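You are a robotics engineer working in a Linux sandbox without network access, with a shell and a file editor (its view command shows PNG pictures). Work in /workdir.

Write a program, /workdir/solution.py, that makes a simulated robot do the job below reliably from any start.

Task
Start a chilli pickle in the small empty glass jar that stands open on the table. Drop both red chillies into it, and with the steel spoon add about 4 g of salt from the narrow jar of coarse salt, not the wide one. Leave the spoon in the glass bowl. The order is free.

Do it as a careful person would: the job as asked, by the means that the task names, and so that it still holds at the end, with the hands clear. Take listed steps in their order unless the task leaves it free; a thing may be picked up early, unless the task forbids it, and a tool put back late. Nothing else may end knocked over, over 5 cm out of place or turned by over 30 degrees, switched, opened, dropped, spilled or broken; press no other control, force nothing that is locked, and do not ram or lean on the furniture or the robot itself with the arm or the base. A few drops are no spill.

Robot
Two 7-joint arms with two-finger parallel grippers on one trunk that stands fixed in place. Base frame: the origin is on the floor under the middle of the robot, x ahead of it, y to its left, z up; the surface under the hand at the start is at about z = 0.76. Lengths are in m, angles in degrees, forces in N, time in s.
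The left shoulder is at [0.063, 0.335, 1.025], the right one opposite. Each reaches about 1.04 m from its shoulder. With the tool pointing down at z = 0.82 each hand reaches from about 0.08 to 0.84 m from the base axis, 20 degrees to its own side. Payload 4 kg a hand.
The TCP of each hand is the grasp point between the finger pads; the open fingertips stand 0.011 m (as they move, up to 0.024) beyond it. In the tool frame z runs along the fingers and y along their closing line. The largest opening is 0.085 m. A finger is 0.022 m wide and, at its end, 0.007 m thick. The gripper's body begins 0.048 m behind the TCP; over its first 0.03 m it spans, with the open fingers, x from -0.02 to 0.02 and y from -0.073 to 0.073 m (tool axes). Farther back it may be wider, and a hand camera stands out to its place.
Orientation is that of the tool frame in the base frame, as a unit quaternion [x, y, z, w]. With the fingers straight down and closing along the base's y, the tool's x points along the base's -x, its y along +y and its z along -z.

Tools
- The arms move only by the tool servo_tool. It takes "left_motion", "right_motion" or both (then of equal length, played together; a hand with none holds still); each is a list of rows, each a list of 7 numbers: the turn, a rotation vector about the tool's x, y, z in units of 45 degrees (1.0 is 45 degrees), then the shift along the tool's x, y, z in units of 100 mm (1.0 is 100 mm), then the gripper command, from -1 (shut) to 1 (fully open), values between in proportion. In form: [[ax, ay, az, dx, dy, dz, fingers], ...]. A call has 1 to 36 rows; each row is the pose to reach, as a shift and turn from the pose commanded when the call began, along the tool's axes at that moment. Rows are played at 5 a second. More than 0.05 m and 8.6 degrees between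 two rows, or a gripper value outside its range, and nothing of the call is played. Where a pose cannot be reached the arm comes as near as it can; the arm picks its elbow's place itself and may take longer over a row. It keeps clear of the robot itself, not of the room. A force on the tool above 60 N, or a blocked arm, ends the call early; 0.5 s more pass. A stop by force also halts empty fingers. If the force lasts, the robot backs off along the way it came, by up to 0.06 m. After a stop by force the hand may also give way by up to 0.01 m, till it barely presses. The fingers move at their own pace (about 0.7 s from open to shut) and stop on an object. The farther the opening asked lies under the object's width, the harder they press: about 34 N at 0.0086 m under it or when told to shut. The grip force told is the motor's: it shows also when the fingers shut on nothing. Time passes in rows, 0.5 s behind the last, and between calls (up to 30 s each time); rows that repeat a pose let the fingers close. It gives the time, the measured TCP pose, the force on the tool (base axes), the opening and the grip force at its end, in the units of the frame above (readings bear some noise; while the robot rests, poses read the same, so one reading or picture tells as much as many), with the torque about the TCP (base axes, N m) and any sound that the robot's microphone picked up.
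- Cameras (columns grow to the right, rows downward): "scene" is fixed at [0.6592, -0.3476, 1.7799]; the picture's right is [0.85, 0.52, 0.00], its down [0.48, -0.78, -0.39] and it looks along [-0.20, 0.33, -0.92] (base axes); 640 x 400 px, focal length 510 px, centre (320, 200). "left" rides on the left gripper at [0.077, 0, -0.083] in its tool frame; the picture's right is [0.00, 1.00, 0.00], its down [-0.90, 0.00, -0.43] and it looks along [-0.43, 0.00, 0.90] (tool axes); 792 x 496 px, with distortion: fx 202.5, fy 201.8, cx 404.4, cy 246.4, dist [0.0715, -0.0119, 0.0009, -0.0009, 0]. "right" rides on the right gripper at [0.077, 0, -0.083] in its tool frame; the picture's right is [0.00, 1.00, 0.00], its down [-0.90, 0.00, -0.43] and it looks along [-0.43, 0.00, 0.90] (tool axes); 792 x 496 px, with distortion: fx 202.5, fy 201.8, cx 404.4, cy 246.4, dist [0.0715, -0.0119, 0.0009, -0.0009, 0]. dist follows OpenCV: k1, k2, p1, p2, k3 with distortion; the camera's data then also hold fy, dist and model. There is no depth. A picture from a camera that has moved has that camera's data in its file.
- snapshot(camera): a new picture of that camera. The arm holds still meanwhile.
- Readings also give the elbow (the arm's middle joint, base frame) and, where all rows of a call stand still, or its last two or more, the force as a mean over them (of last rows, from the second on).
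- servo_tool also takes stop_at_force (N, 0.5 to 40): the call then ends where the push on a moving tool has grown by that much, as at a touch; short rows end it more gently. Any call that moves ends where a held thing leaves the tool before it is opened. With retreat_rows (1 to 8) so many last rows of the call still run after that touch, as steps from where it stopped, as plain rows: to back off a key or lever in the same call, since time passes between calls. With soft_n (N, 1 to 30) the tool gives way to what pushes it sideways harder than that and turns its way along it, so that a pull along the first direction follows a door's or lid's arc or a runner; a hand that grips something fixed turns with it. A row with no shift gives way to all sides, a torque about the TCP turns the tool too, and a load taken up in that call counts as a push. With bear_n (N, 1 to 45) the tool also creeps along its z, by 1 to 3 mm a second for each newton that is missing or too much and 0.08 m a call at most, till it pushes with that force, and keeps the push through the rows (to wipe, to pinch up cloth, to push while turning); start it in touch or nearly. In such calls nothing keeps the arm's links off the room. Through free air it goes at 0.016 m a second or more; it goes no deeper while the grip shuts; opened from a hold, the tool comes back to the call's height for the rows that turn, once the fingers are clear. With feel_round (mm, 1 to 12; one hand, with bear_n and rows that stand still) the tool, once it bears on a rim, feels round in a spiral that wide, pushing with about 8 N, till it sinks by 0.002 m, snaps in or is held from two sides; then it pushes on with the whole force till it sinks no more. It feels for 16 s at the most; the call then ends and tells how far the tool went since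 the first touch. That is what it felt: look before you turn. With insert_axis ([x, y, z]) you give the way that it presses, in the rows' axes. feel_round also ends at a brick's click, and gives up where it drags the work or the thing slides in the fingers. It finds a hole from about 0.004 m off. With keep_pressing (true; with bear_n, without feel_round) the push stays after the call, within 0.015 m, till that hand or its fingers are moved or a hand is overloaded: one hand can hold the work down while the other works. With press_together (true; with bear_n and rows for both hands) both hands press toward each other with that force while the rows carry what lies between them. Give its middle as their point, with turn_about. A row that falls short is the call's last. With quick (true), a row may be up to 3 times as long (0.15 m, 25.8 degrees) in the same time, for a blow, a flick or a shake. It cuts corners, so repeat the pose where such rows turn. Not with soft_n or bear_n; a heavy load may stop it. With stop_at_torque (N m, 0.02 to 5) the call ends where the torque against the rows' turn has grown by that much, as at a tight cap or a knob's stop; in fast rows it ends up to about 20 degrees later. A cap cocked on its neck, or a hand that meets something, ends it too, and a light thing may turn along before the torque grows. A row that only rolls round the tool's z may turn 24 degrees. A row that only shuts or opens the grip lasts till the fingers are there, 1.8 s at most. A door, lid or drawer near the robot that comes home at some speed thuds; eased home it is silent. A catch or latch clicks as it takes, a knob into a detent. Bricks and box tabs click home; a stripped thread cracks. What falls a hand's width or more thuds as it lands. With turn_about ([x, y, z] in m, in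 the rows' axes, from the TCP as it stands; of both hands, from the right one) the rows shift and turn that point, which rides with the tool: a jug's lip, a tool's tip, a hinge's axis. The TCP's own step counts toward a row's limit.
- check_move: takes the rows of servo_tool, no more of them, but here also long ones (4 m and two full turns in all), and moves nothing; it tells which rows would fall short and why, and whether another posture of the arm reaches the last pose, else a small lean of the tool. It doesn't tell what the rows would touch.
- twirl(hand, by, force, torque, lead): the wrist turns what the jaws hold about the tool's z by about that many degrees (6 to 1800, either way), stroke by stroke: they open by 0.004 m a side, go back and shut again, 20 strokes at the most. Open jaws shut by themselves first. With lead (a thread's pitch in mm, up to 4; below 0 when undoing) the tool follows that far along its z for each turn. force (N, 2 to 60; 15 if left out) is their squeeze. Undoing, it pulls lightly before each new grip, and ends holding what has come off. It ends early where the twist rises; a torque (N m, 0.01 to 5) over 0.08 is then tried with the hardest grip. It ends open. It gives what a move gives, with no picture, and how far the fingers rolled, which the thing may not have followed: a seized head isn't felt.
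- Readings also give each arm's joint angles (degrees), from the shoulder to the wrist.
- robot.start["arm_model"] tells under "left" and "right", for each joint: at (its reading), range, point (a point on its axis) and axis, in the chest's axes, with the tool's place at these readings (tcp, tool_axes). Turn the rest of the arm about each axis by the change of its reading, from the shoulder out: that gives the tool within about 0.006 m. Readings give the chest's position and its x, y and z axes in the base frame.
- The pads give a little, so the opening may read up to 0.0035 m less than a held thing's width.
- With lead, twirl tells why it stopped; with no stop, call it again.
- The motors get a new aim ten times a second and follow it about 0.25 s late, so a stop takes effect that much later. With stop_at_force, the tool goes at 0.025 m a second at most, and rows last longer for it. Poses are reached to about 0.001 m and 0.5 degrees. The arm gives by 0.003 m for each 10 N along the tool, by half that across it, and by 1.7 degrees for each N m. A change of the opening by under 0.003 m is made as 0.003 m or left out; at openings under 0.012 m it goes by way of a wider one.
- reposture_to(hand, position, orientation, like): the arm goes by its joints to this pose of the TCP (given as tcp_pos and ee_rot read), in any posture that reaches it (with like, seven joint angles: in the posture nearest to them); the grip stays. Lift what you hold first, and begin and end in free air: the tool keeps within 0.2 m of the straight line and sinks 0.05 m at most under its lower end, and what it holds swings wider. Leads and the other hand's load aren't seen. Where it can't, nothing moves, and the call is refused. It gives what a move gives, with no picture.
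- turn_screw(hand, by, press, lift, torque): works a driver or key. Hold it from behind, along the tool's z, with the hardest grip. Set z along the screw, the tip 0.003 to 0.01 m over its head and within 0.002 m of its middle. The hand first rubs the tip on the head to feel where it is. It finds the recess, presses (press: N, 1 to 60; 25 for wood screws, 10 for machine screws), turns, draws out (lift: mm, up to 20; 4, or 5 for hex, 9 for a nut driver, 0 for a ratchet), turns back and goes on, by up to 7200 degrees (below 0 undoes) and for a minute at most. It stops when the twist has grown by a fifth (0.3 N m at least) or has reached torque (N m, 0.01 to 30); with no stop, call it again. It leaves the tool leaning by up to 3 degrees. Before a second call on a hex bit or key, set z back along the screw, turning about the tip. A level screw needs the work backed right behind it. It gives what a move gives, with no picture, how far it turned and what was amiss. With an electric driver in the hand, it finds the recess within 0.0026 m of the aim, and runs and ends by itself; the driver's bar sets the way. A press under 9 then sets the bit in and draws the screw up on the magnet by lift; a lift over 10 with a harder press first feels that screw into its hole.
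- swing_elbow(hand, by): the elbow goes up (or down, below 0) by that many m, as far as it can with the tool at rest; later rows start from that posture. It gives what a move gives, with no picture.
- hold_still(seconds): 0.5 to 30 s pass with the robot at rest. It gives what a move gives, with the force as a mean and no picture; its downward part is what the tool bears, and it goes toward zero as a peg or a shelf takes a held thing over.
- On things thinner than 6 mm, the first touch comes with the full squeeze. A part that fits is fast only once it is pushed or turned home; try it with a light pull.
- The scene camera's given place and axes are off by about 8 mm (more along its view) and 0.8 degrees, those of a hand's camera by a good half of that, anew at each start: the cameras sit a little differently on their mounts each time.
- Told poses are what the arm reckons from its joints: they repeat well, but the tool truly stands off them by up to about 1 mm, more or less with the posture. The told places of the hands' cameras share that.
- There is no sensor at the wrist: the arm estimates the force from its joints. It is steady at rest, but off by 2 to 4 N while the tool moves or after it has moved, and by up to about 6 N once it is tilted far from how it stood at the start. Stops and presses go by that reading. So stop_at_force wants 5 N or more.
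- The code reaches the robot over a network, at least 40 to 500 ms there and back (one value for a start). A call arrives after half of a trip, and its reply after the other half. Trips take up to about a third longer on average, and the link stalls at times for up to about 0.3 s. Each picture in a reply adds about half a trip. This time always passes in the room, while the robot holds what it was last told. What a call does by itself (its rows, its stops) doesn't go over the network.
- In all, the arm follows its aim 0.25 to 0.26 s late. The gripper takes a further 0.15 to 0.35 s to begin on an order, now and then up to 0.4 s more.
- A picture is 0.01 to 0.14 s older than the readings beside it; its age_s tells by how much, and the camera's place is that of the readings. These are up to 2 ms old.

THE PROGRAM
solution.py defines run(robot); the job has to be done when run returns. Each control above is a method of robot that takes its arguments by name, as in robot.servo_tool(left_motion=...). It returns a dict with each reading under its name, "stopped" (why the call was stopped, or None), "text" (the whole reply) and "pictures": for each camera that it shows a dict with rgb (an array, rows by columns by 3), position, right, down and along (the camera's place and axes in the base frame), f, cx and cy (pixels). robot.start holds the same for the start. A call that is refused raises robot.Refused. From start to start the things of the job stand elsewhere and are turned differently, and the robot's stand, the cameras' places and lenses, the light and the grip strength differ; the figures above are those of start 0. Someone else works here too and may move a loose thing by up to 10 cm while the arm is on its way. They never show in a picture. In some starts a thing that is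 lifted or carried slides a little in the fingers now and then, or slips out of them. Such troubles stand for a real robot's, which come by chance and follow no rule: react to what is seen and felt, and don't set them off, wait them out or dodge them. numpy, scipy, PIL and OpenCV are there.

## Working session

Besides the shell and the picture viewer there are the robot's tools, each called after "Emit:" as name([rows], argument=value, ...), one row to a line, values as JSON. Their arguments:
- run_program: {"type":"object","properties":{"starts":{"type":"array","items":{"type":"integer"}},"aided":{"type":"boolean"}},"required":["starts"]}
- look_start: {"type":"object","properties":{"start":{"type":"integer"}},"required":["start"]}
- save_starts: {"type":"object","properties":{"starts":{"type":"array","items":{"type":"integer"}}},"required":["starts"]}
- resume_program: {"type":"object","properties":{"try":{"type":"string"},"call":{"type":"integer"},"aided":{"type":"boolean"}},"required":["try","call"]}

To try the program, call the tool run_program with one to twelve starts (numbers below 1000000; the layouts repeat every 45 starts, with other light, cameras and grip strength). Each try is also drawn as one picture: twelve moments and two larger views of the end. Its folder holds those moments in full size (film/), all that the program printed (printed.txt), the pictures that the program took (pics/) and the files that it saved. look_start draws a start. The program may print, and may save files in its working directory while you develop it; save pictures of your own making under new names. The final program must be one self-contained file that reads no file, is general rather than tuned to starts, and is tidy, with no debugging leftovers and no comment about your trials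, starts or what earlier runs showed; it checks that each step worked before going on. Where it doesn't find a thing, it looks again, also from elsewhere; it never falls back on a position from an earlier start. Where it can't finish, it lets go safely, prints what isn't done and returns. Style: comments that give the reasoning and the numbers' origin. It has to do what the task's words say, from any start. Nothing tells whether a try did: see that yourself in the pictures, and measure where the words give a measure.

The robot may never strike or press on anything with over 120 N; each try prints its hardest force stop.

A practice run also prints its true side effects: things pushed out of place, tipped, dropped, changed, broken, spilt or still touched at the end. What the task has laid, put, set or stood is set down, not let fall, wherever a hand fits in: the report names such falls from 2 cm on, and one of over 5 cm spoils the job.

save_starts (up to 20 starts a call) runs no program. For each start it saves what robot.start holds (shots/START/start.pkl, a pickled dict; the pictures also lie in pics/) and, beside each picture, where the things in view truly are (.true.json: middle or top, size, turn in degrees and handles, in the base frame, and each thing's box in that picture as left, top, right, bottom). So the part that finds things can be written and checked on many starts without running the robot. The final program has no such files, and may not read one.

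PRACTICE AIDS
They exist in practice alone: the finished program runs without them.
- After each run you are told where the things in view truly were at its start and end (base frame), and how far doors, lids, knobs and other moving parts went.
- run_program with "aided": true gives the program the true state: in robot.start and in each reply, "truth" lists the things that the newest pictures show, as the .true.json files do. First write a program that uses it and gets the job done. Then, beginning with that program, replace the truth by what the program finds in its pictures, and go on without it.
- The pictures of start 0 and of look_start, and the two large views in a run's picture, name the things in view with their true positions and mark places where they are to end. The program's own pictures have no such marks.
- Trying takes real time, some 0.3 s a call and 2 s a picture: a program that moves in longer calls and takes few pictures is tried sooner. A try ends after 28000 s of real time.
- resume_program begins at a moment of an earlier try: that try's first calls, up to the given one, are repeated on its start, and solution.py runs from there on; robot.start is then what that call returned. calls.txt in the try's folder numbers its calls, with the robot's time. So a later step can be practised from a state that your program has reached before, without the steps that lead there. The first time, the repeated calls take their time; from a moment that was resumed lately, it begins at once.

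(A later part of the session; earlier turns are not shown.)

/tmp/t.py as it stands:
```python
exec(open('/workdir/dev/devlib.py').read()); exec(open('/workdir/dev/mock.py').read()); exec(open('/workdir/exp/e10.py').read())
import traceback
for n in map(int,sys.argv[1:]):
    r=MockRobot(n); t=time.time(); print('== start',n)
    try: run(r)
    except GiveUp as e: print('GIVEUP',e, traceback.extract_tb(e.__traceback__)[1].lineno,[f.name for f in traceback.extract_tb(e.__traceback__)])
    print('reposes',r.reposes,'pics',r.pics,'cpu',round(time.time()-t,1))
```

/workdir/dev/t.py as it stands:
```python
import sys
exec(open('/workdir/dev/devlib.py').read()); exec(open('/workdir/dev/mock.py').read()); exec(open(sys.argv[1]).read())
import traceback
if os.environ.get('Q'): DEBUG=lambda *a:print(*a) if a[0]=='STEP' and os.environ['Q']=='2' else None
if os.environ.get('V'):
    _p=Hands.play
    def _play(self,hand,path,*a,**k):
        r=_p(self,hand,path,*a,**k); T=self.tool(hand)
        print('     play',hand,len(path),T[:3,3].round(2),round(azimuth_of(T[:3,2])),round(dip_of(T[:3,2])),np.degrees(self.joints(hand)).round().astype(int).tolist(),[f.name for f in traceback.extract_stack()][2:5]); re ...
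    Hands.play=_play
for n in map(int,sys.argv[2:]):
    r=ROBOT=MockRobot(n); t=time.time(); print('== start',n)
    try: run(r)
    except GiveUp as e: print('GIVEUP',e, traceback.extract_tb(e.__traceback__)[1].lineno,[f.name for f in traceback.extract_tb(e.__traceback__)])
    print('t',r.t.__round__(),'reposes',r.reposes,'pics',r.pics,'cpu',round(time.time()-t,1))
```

```bash
cd /workdir && cat dev/mock.py; cat dev/ed.py; cat dev/mt.sh; grep -v "      pic" runs/021_start4/log.txt | cut -c1-220 | tail -60 | head -40
```

```text
class MockRobot:
    """kinematics only; pictures come from a survey run, perception is patched by mockjob()"""
    class Refused(Exception): pass
    def __init__(s,n):
        s.start=pickle.load(open(f'/workdir/shots/{n}/start.pkl','rb')); s.now=dict(s.start); s.t=0; s.n=n
        s.arms={h:Arm(s.start,h) for h in HANDS}; s.q={h:np.radians(s.start[h+'_joint angles']) for h in HANDS}
        s.cmd={h:s.arms[h].forward(s.q[h])[0] for h in HANDS}; s.log=[]; s.block={h:0 for h in HANDS}; s.reposes=0; s.pics=0; s.now['stopped']=None
    def read(s):
        for h in HANDS:
            T=s.arms[h].forward(s.q[h])[0]; s.now[h+'_tcp_pos']=T[:3,3]; s.now[h+'_ee_rot']=Rotation.from_matrix(T[:3,:3]).as_quat(); s.now[h+'_joint angles']=np.degrees(s.q[h])
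        s.now['time_s']=round(s.t,1); return dict(s.now)
    def snapshot(s,camera):
        s.t+=.4; s.pics+=1; d=dict(s.start['pictures'][camera]); C=s.arms[camera].forward(s.q[camera])[0]@CAM
        d.update(position=C[:3,3],right=C[:3,0],down=C[:3,1],along=C[:3,2]); return dict(pictures={camera:d},text='')
    def hold_still(s,seconds): s.t+=seconds; return s.read()
    def servo_tool(s,**k):
        for h in HANDS:
            if h+'_motion' in k:
                rows=k[h+'_motion']; assert 1<=len(rows)<=36
                P=[s.cmd[h]@pose(np.array(r[3:6])*.1,Rotation.from_rotvec(np.array(r[:3])*np.pi/4).as_matrix()) for r in rows]
                for A,B in zip([s.cmd[h]]+P,P):
                    d,a=gap(A,B); assert d<=0.05 and a<=8.6,(d,a)
                qs,e=s.arms[h].follow(s.q[h][None],[route([s.cmd[h]]+P,0.02,4)]); s.q[h]=qs[0,-1]; s.cmd[h]=P[-1]
                if e.max()>0.003: print('   MOCK short',h,e.max(),np.degrees(s.q[h]).round()); s.cmd[h]=s.arms[h].forward(s.q[h])[0]
                s.now[h+'_gripper_width']=max(s.block[h],(rows[-1][6]+1)*0.0425); s.t+=len(rows)*.2+.9
        return s.read()
    def reposture_to(s,hand,position,orientation,like):
        T=pose(position,Rotation.from_quat(orientation).as_matrix()); q=s.arms[hand].approach(np.radians(like)[None],T[None],10)[0][0]
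        s.t+=1+np.degrees(abs(q-s.q[hand]).max())/20; s.q[hand]=q; s.cmd[hand]=T; s.reposes+=1; return s.read()
def _swing(s,hand,by):
    u=s.arms[hand].upright([s.cmd[hand]]); s.q[hand]=u[0 if s.q[hand][5]>0 else 1]; s.t+=3; return s.read()
MockRobot.swing_elbow=_swing
def _survey(self):
    n=self.robot.n; ROBOT.job=self
    self.look_from(VIEWS)
    real=glob.glob(f'/workdir/dev/cache_*_{n}.pkl')
    self.room.heights[:]=TABLE; P=self.room.grid.points(0)[...,:2]; T=truth(n)
    for t in T:
        if t['name'] not in RIMS and t['name'] not in('spoon','chilli') and t['foot_top_z'][1]>0.775 and max(t['size'][:2])<0.3:
            m=np.linalg.norm(P-t['centre'][:2],axis=-1)<min(t['size'][:2])/2+0.01; self.room.heights[m]=np.maximum(self.room.heights[m],min(0.885,t['foot_top_z'][1]+0.015))
    b=tfind(n,'glass bowl')[0]; R=turn(UP,b['yaw']+90); bc=np.array(b['centre'])
    for off,r,top in(((.192,.287),.068,.885),((-.148,.007),.045,.82),((-.098,.247),.08,.80),((.07,.27),.04,.83)):
        self.room.heights[np.linalg.norm(P-(bc+R@[*off,0])[:2],axis=-1)<r]=top
    if real: self.room.survey(survey(n,sorted(real)[-1].split('_')[-2]))
    for name in RIMS: self.note(name,np.array([*tfind(n,name)[0]['centre'][:2],RIMS[name][1]]))
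    self.robot.spoon=leaning(self.places['glass bowl'],np.array([[b['yaw']+90+6.7,6.5,.0585,0]]))[0]
    self.room.cloth=self.room.heights==TABLE
    self.robot.pods=[pose([*t['centre'][:2],TABLE+POD_RADIUS],axes(UP,heading(t['yaw']+90))) for t in tfind(n,'chilli')[:2]]
    self.robot.salt=0
def _grasp(self,hand,name,widths,in_hand,balls):
    self.robot.block[hand]=sum(widths)/2; _g(self,hand,name,widths,in_hand,balls)
    if name=='chilli':
        P=self.robot.pods; P.pop(int(np.argmin([gap(p,self.tool(hand))[0] for p in P])))
def _release(self,hand,opening):
    T=self.tool(hand)@self.in_hand[hand]
    if self.held[hand]=='spoon': self.robot.spoon=T
    if self.held[hand]=='chilli' and T[2,3]<0.8: self.robot.pods.append(T)
    self.robot.block[hand]=0; _r(self,hand,opening)
_g,_r=Job.grasp,Job.release
Job.survey=_survey; Job.grasp=_grasp; Job.release=_release
Job.still_there=lambda s,n,h,b=0:s.view(h)
TAG=lambda t:None; TRUTH=lambda n:[]
fit_held_spoon=lambda *a,**k:(None,0)
find_leaning_spoon=lambda p,b:(ROBOT.spoon,1)
find_chillies=lambda p,g:[x.copy() for x in ROBOT.pods if np.all((g.cell(x[:3,3])>0)&(g.cell(x[:3,3])<g.shape))]
find_vessel=lambda p,n,near,*a:(np.array([*near[:2],RIMS[n][1]]),1)
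fit_held_jar=lambda p,g:(g,1)
def salt_on_spoon(p,s,heaped): return (3.3 if ROBOT.job.salt==0 else 0.7) if heaped else 0
def salt_in_jar(p,b,r): ROBOT.salt+=3.3 if ROBOT.salt==0 else 0.7; return ROBOT.salt
def red_in_jar(p,r): ROBOT.red=getattr(ROBOT,'red',0)+0.0003; return ROBOT.red
if os.environ.get('T'):
    RNG=np.random.default_rng(int(os.environ['T']))
    def _there(s,name,hand,b=0):
        R=s.robot; R.true=getattr(R,'true',None) or dict(s.places); p=s.view(hand)
        if name in s.room.glass and RNG.random()<0.08:
            for _ in range(30):
                new=R.true[name]+RNG.uniform(0.03,0.1)*heading(RNG.uniform(0,360)); r=RIMS[name][2]+0.012
                if s.room.height(circle(new,r,n=16)).max()<=TABLE and all(np.linalg.norm((new-o)[:2])>r+RIMS[k][2] for k,o in R.true.items() if k!=name and k in s.room.glass):
                    print('  MOVED',name,(new-R.true[name]).round(3),[f.name for f in traceback.extract_stack()][-5:-1])
                    if name=='glass bowl' and s.held['right']!='spoon': R.spoon=shifted(R.spoon,new-R.true[name])
                    R.true[name]=new; return None
        return p if np.linalg.norm((s.places[name]-R.true[name])[:2])<0.012 else None
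    Job.still_there=_there
    vessel_scores=lambda p,n,g,*a:np.exp(-np.sum((g.points(0)-ROBOT.true[n])[...,:2]**2,-1)/0.003**2)
    _servo=MockRobot.servo_tool
    def _slip(s,**k):
        r=_servo(s,**k)
        for h in HANDS:
            if h+'_motion' in k and s.block[h] and len(k[h+'_motion'])>2 and s.cmd[h][2,3]<0.96 and getattr(s,'fresh',0)>0:
                s.fresh-=1
                if RNG.random()<0.25:
                    print('  SLIPS',h,JOB.held[h]); s.block[h]=0; r[h+'_gripper_width']=s.now[h+'_gripper_width']=0.0
                    if JOB.held[h]=='chilli': s.pods.append(s.lastpod)
        return r
    MockRobot.servo_tool=_slip
    def _grasp2(self,hand,name,widths,in_hand,balls):
        global JOB; JOB=self; _grasp(self,hand,name,widths,in_hand,balls); self.robot.fresh=1; self.robot.lastpod=self.tool(hand)@in_hand
    Job.grasp=_grasp2
    def _release2(self,hand,opening):
        if self.robot.block[hand]==0: _r(self,hand,opening)
        else:
            if self.held[hand]=='salt jar' and hasattr(self.robot,'true'): self.robot.true['salt jar']=(self.tool(hand)@self.in_hand[hand])[:3,3]
            _release(self,hand,opening)
    Job.release=_release2
    def fit_held_spoon(p,t,g):
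        if RNG.random()<0.2: g=swung(shifted(g,[0,0,0.006]),np.array([0,0,.01]),[0,1,0],RNG.normal()*5)
        return g,1
    fit_held_jar=lambda p,g:(g,1 if RNG.random()>0.1 else 0.1)

_K=np.array([(666,163),(723,247),(619,258),(603,310),(624,297),(828,410),(710,428),(595,425),(633,460),(597,474),(495,472),(499,508),(503,533),(640,578),(430,195),(410,270),(458,266)],float)
_K=np.column_stack([(_K[:,1]-400)/2000+0.3-.148,(_K[:,0]-600)/2000-0.2+.007,0*_K[:,0]])
def litter_round_jar(p,rim):
    b=tfind(ROBOT.n,'glass bowl')[0]; R=turn(UP,b['yaw']+90); G=_K@R.T+[*b['centre'][:2],rim[2]]
    board=np.array([[x,y,0] for x in np.arange(.12,.35,.005) for y in np.arange(-.4,-.255,.005)])@R.T+[*b['centre'][:2],rim[2]]
    ROBOT.looked=getattr(ROBOT,'looked',0)+1
    if ROBOT.looked>1: G=G[np.linalg.norm(G-rim,axis=1)>0.04]
    return G,board
class Ed:
    def __init__(s,p): s.p='/workdir/'+p; s.s=open(s.p).read()
    def rep(s,a,b):
        assert s.s.count(a)==1,(s.s.count(a),a)
        s.s=s.s.replace(a,b); open(s.p,'w').write(s.s)
    def between(s,a,b,new):
        i=s.s.index(a); j=s.s.index(b,i) if b else len(s.s)
        s.s=s.s[:i]+new+s.s[j:]; open(s.p,'w').write(s.s)
#!/bin/bash
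# trouble mock over all standard layouts
cd /workdir
(T=$1 Q=1 python3 dev/t.py exp/none.py 0 2 3 5 7 8 9 10 11 12 13 14 15 > /tmp/m1.txt 2>&1 & T=$2 Q=1 python3 dev/t.py exp/none.py 1 4 6 17 19 20 21 22 23 24 26 27 28 29 > /tmp/m2.txt 2>&1; wait); cat /tmp/m1.txt /tmp/m2.txt | grep -v "^In the jar: about 4.0 g of salt and 2" | grep -v -E "Trying again.*slipped|SLIPS" | cut -c1-200
   LOAD True 0.9 172.5
   scooped 0.064 heap 0.0622
   held spoon 0.075 [  0.0023   0.0002  -0.0068 -10.0957  -0.5978] 0.42 [-0.0272  0.006   0.1586]
   LOAD False 0.29 178.3
   shed 51.0
   check empty jar [0.6545 0.115  0.878 ] [-0.0096  0.0111  0.    ] 0.31 dip 30 [[0.654, 0.129, 0.819]]
   wider [0.6528 0.1299 0.878 ] 0.44
   check empty jar [0.6526 0.1301 0.878 ] [-0.0002  0.0002  0.    ] 0.43 dip 27 [[0.654, 0.129, 0.819]]
   wider [0.6526 0.1301 0.878 ] 0.43
   check empty jar [0.6508 0.131  0.878 ] [-0.0018  0.0008  0.    ] 0.54 dip 35 [[0.652, 0.131, 0.819]]
   top view [0.6428 0.1403 0.878 ] 0.74 [[0.644, 0.14, 0.819]]
   counted 9.11 trust 0.00
   SALT load 0.29 spooned 3.92 total 3.86 197.3
STEP add the salt 197.3
   held jar [ 0.0656 -0.0005 -0.0239 19.5475] 0.51 [0.51, 0.51, 0.2, 0.51, 0.21, 0.32, 0.29]
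   held jar [ 0.0652 -0.0001 -0.0233 19.3467] 0.53 [0.53, 0.53, 0.47, 0.47, 0.53, 0.26, 0.21]
   set down True None [-0.02762497  0.00726292 -0.00027837] [-3.1, 0.3, -1.0]
   check salt jar [0.9813 0.2624 0.8835] [ 0.0005 -0.0002  0.0011] 0.75 dip 42 [[0.982, 0.263, 0.821]]
STEP put the salt jar back 227.0
   held spoon 0.189 [  0.0055   0.0001  -0.0075 -15.5656  -1.0726] 0.45 [-0.0395  0.0073  0.1543]
   BARRED right the right arm cannot change its posture (it found no way there; nothing moved) None
MISHAP the right arm cannot change its posture (it found no way there; nothing moved) 240.0 None [array([0.52, 0.33, 1.05]), array([ 0.598, -0.124,  1.05 ])]
   held spoon 0.187 [  0.0052   0.0002  -0.0058 -15.5064  -0.7185] 0.5 [-0.0397  0.0063  0.156 ]
   BARRED right the right arm cannot change its posture (it found no way there; nothing moved) None
MISHAP the right arm cannot change its posture (it found no way there; nothing moved) 251.6 None [array([0.52, 0.33, 1.05]), array([ 0.596, -0.122,  1.05 ])]
   held spoon 0.188 [  0.0051   0.0001  -0.0055 -15.5459  -0.6953] 0.5 [-0.0399  0.0062  0.1563]
   BARRED right the right arm cannot change its posture (it found no way there; nothing moved) None
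MISHAP the right arm cannot change its posture (it found no way there; nothing moved) 263.1 None [array([0.52, 0.33, 1.05]), array([ 0.595, -0.123,  1.05 ])]
STEP leave the spoon in the glass bowl 263.1
   pinch plans [(np.float64(14.1), 'left')]
   cand [ 0.264 -0.263  0.766] len 0.069 w 0.0096 str 2.80
   pod [ 0.2621 -0.2595  0.7645] [array([ 0.2633, -0.261 ,  0.7645])] (0.0, (1, 0, 0)) [[0.252, -0.004, 0.763], [0.261, -0.267, 0.764], [0.508, -0.235, 0.763], [0.509, -0.173, 0.763], [0.509, -0.103, 0.764]]
   grasp left chilli 0.0104 31.9 [-1.9, 0.6, 1.0] 275.8
   check empty jar [0.6532 0.139  0.878 ] [ 0.0104 -0.0013  0.    ] 0.12 dip 57 [[0.611, 0.158, 0.819]]
   wider [0.6109 0.1574 0.878 ] 0.65
   check empty jar [0.6104 0.1584 0.878 ] [-0.0005  0.001   0.    ] 0.65 dip 63 [[0.61, 0.159, 0.819]]
   check empty jar [0.6067 0.1628 0.878 ] [-0.0036  0.0044  0.    ] 0.65 dip 64 [[0.607, 0.163, 0.819]]
   check empty jar [0.6066 0.163  0.878 ] [-0.0001  0.0002  0.    ] 0.64 dip 66 [[0.607, 0.163, 0.819]]
   check empty jar [0.6056 0.1607 0.878 ] [-0.0011 -0.0023  0.    ] 0.76 dip 66 [[0.606, 0.161, 0.819]]
   dropped 0 368 [[0.252, -0.004, 0.763], [0.607, 0.154, 0.793]]
```

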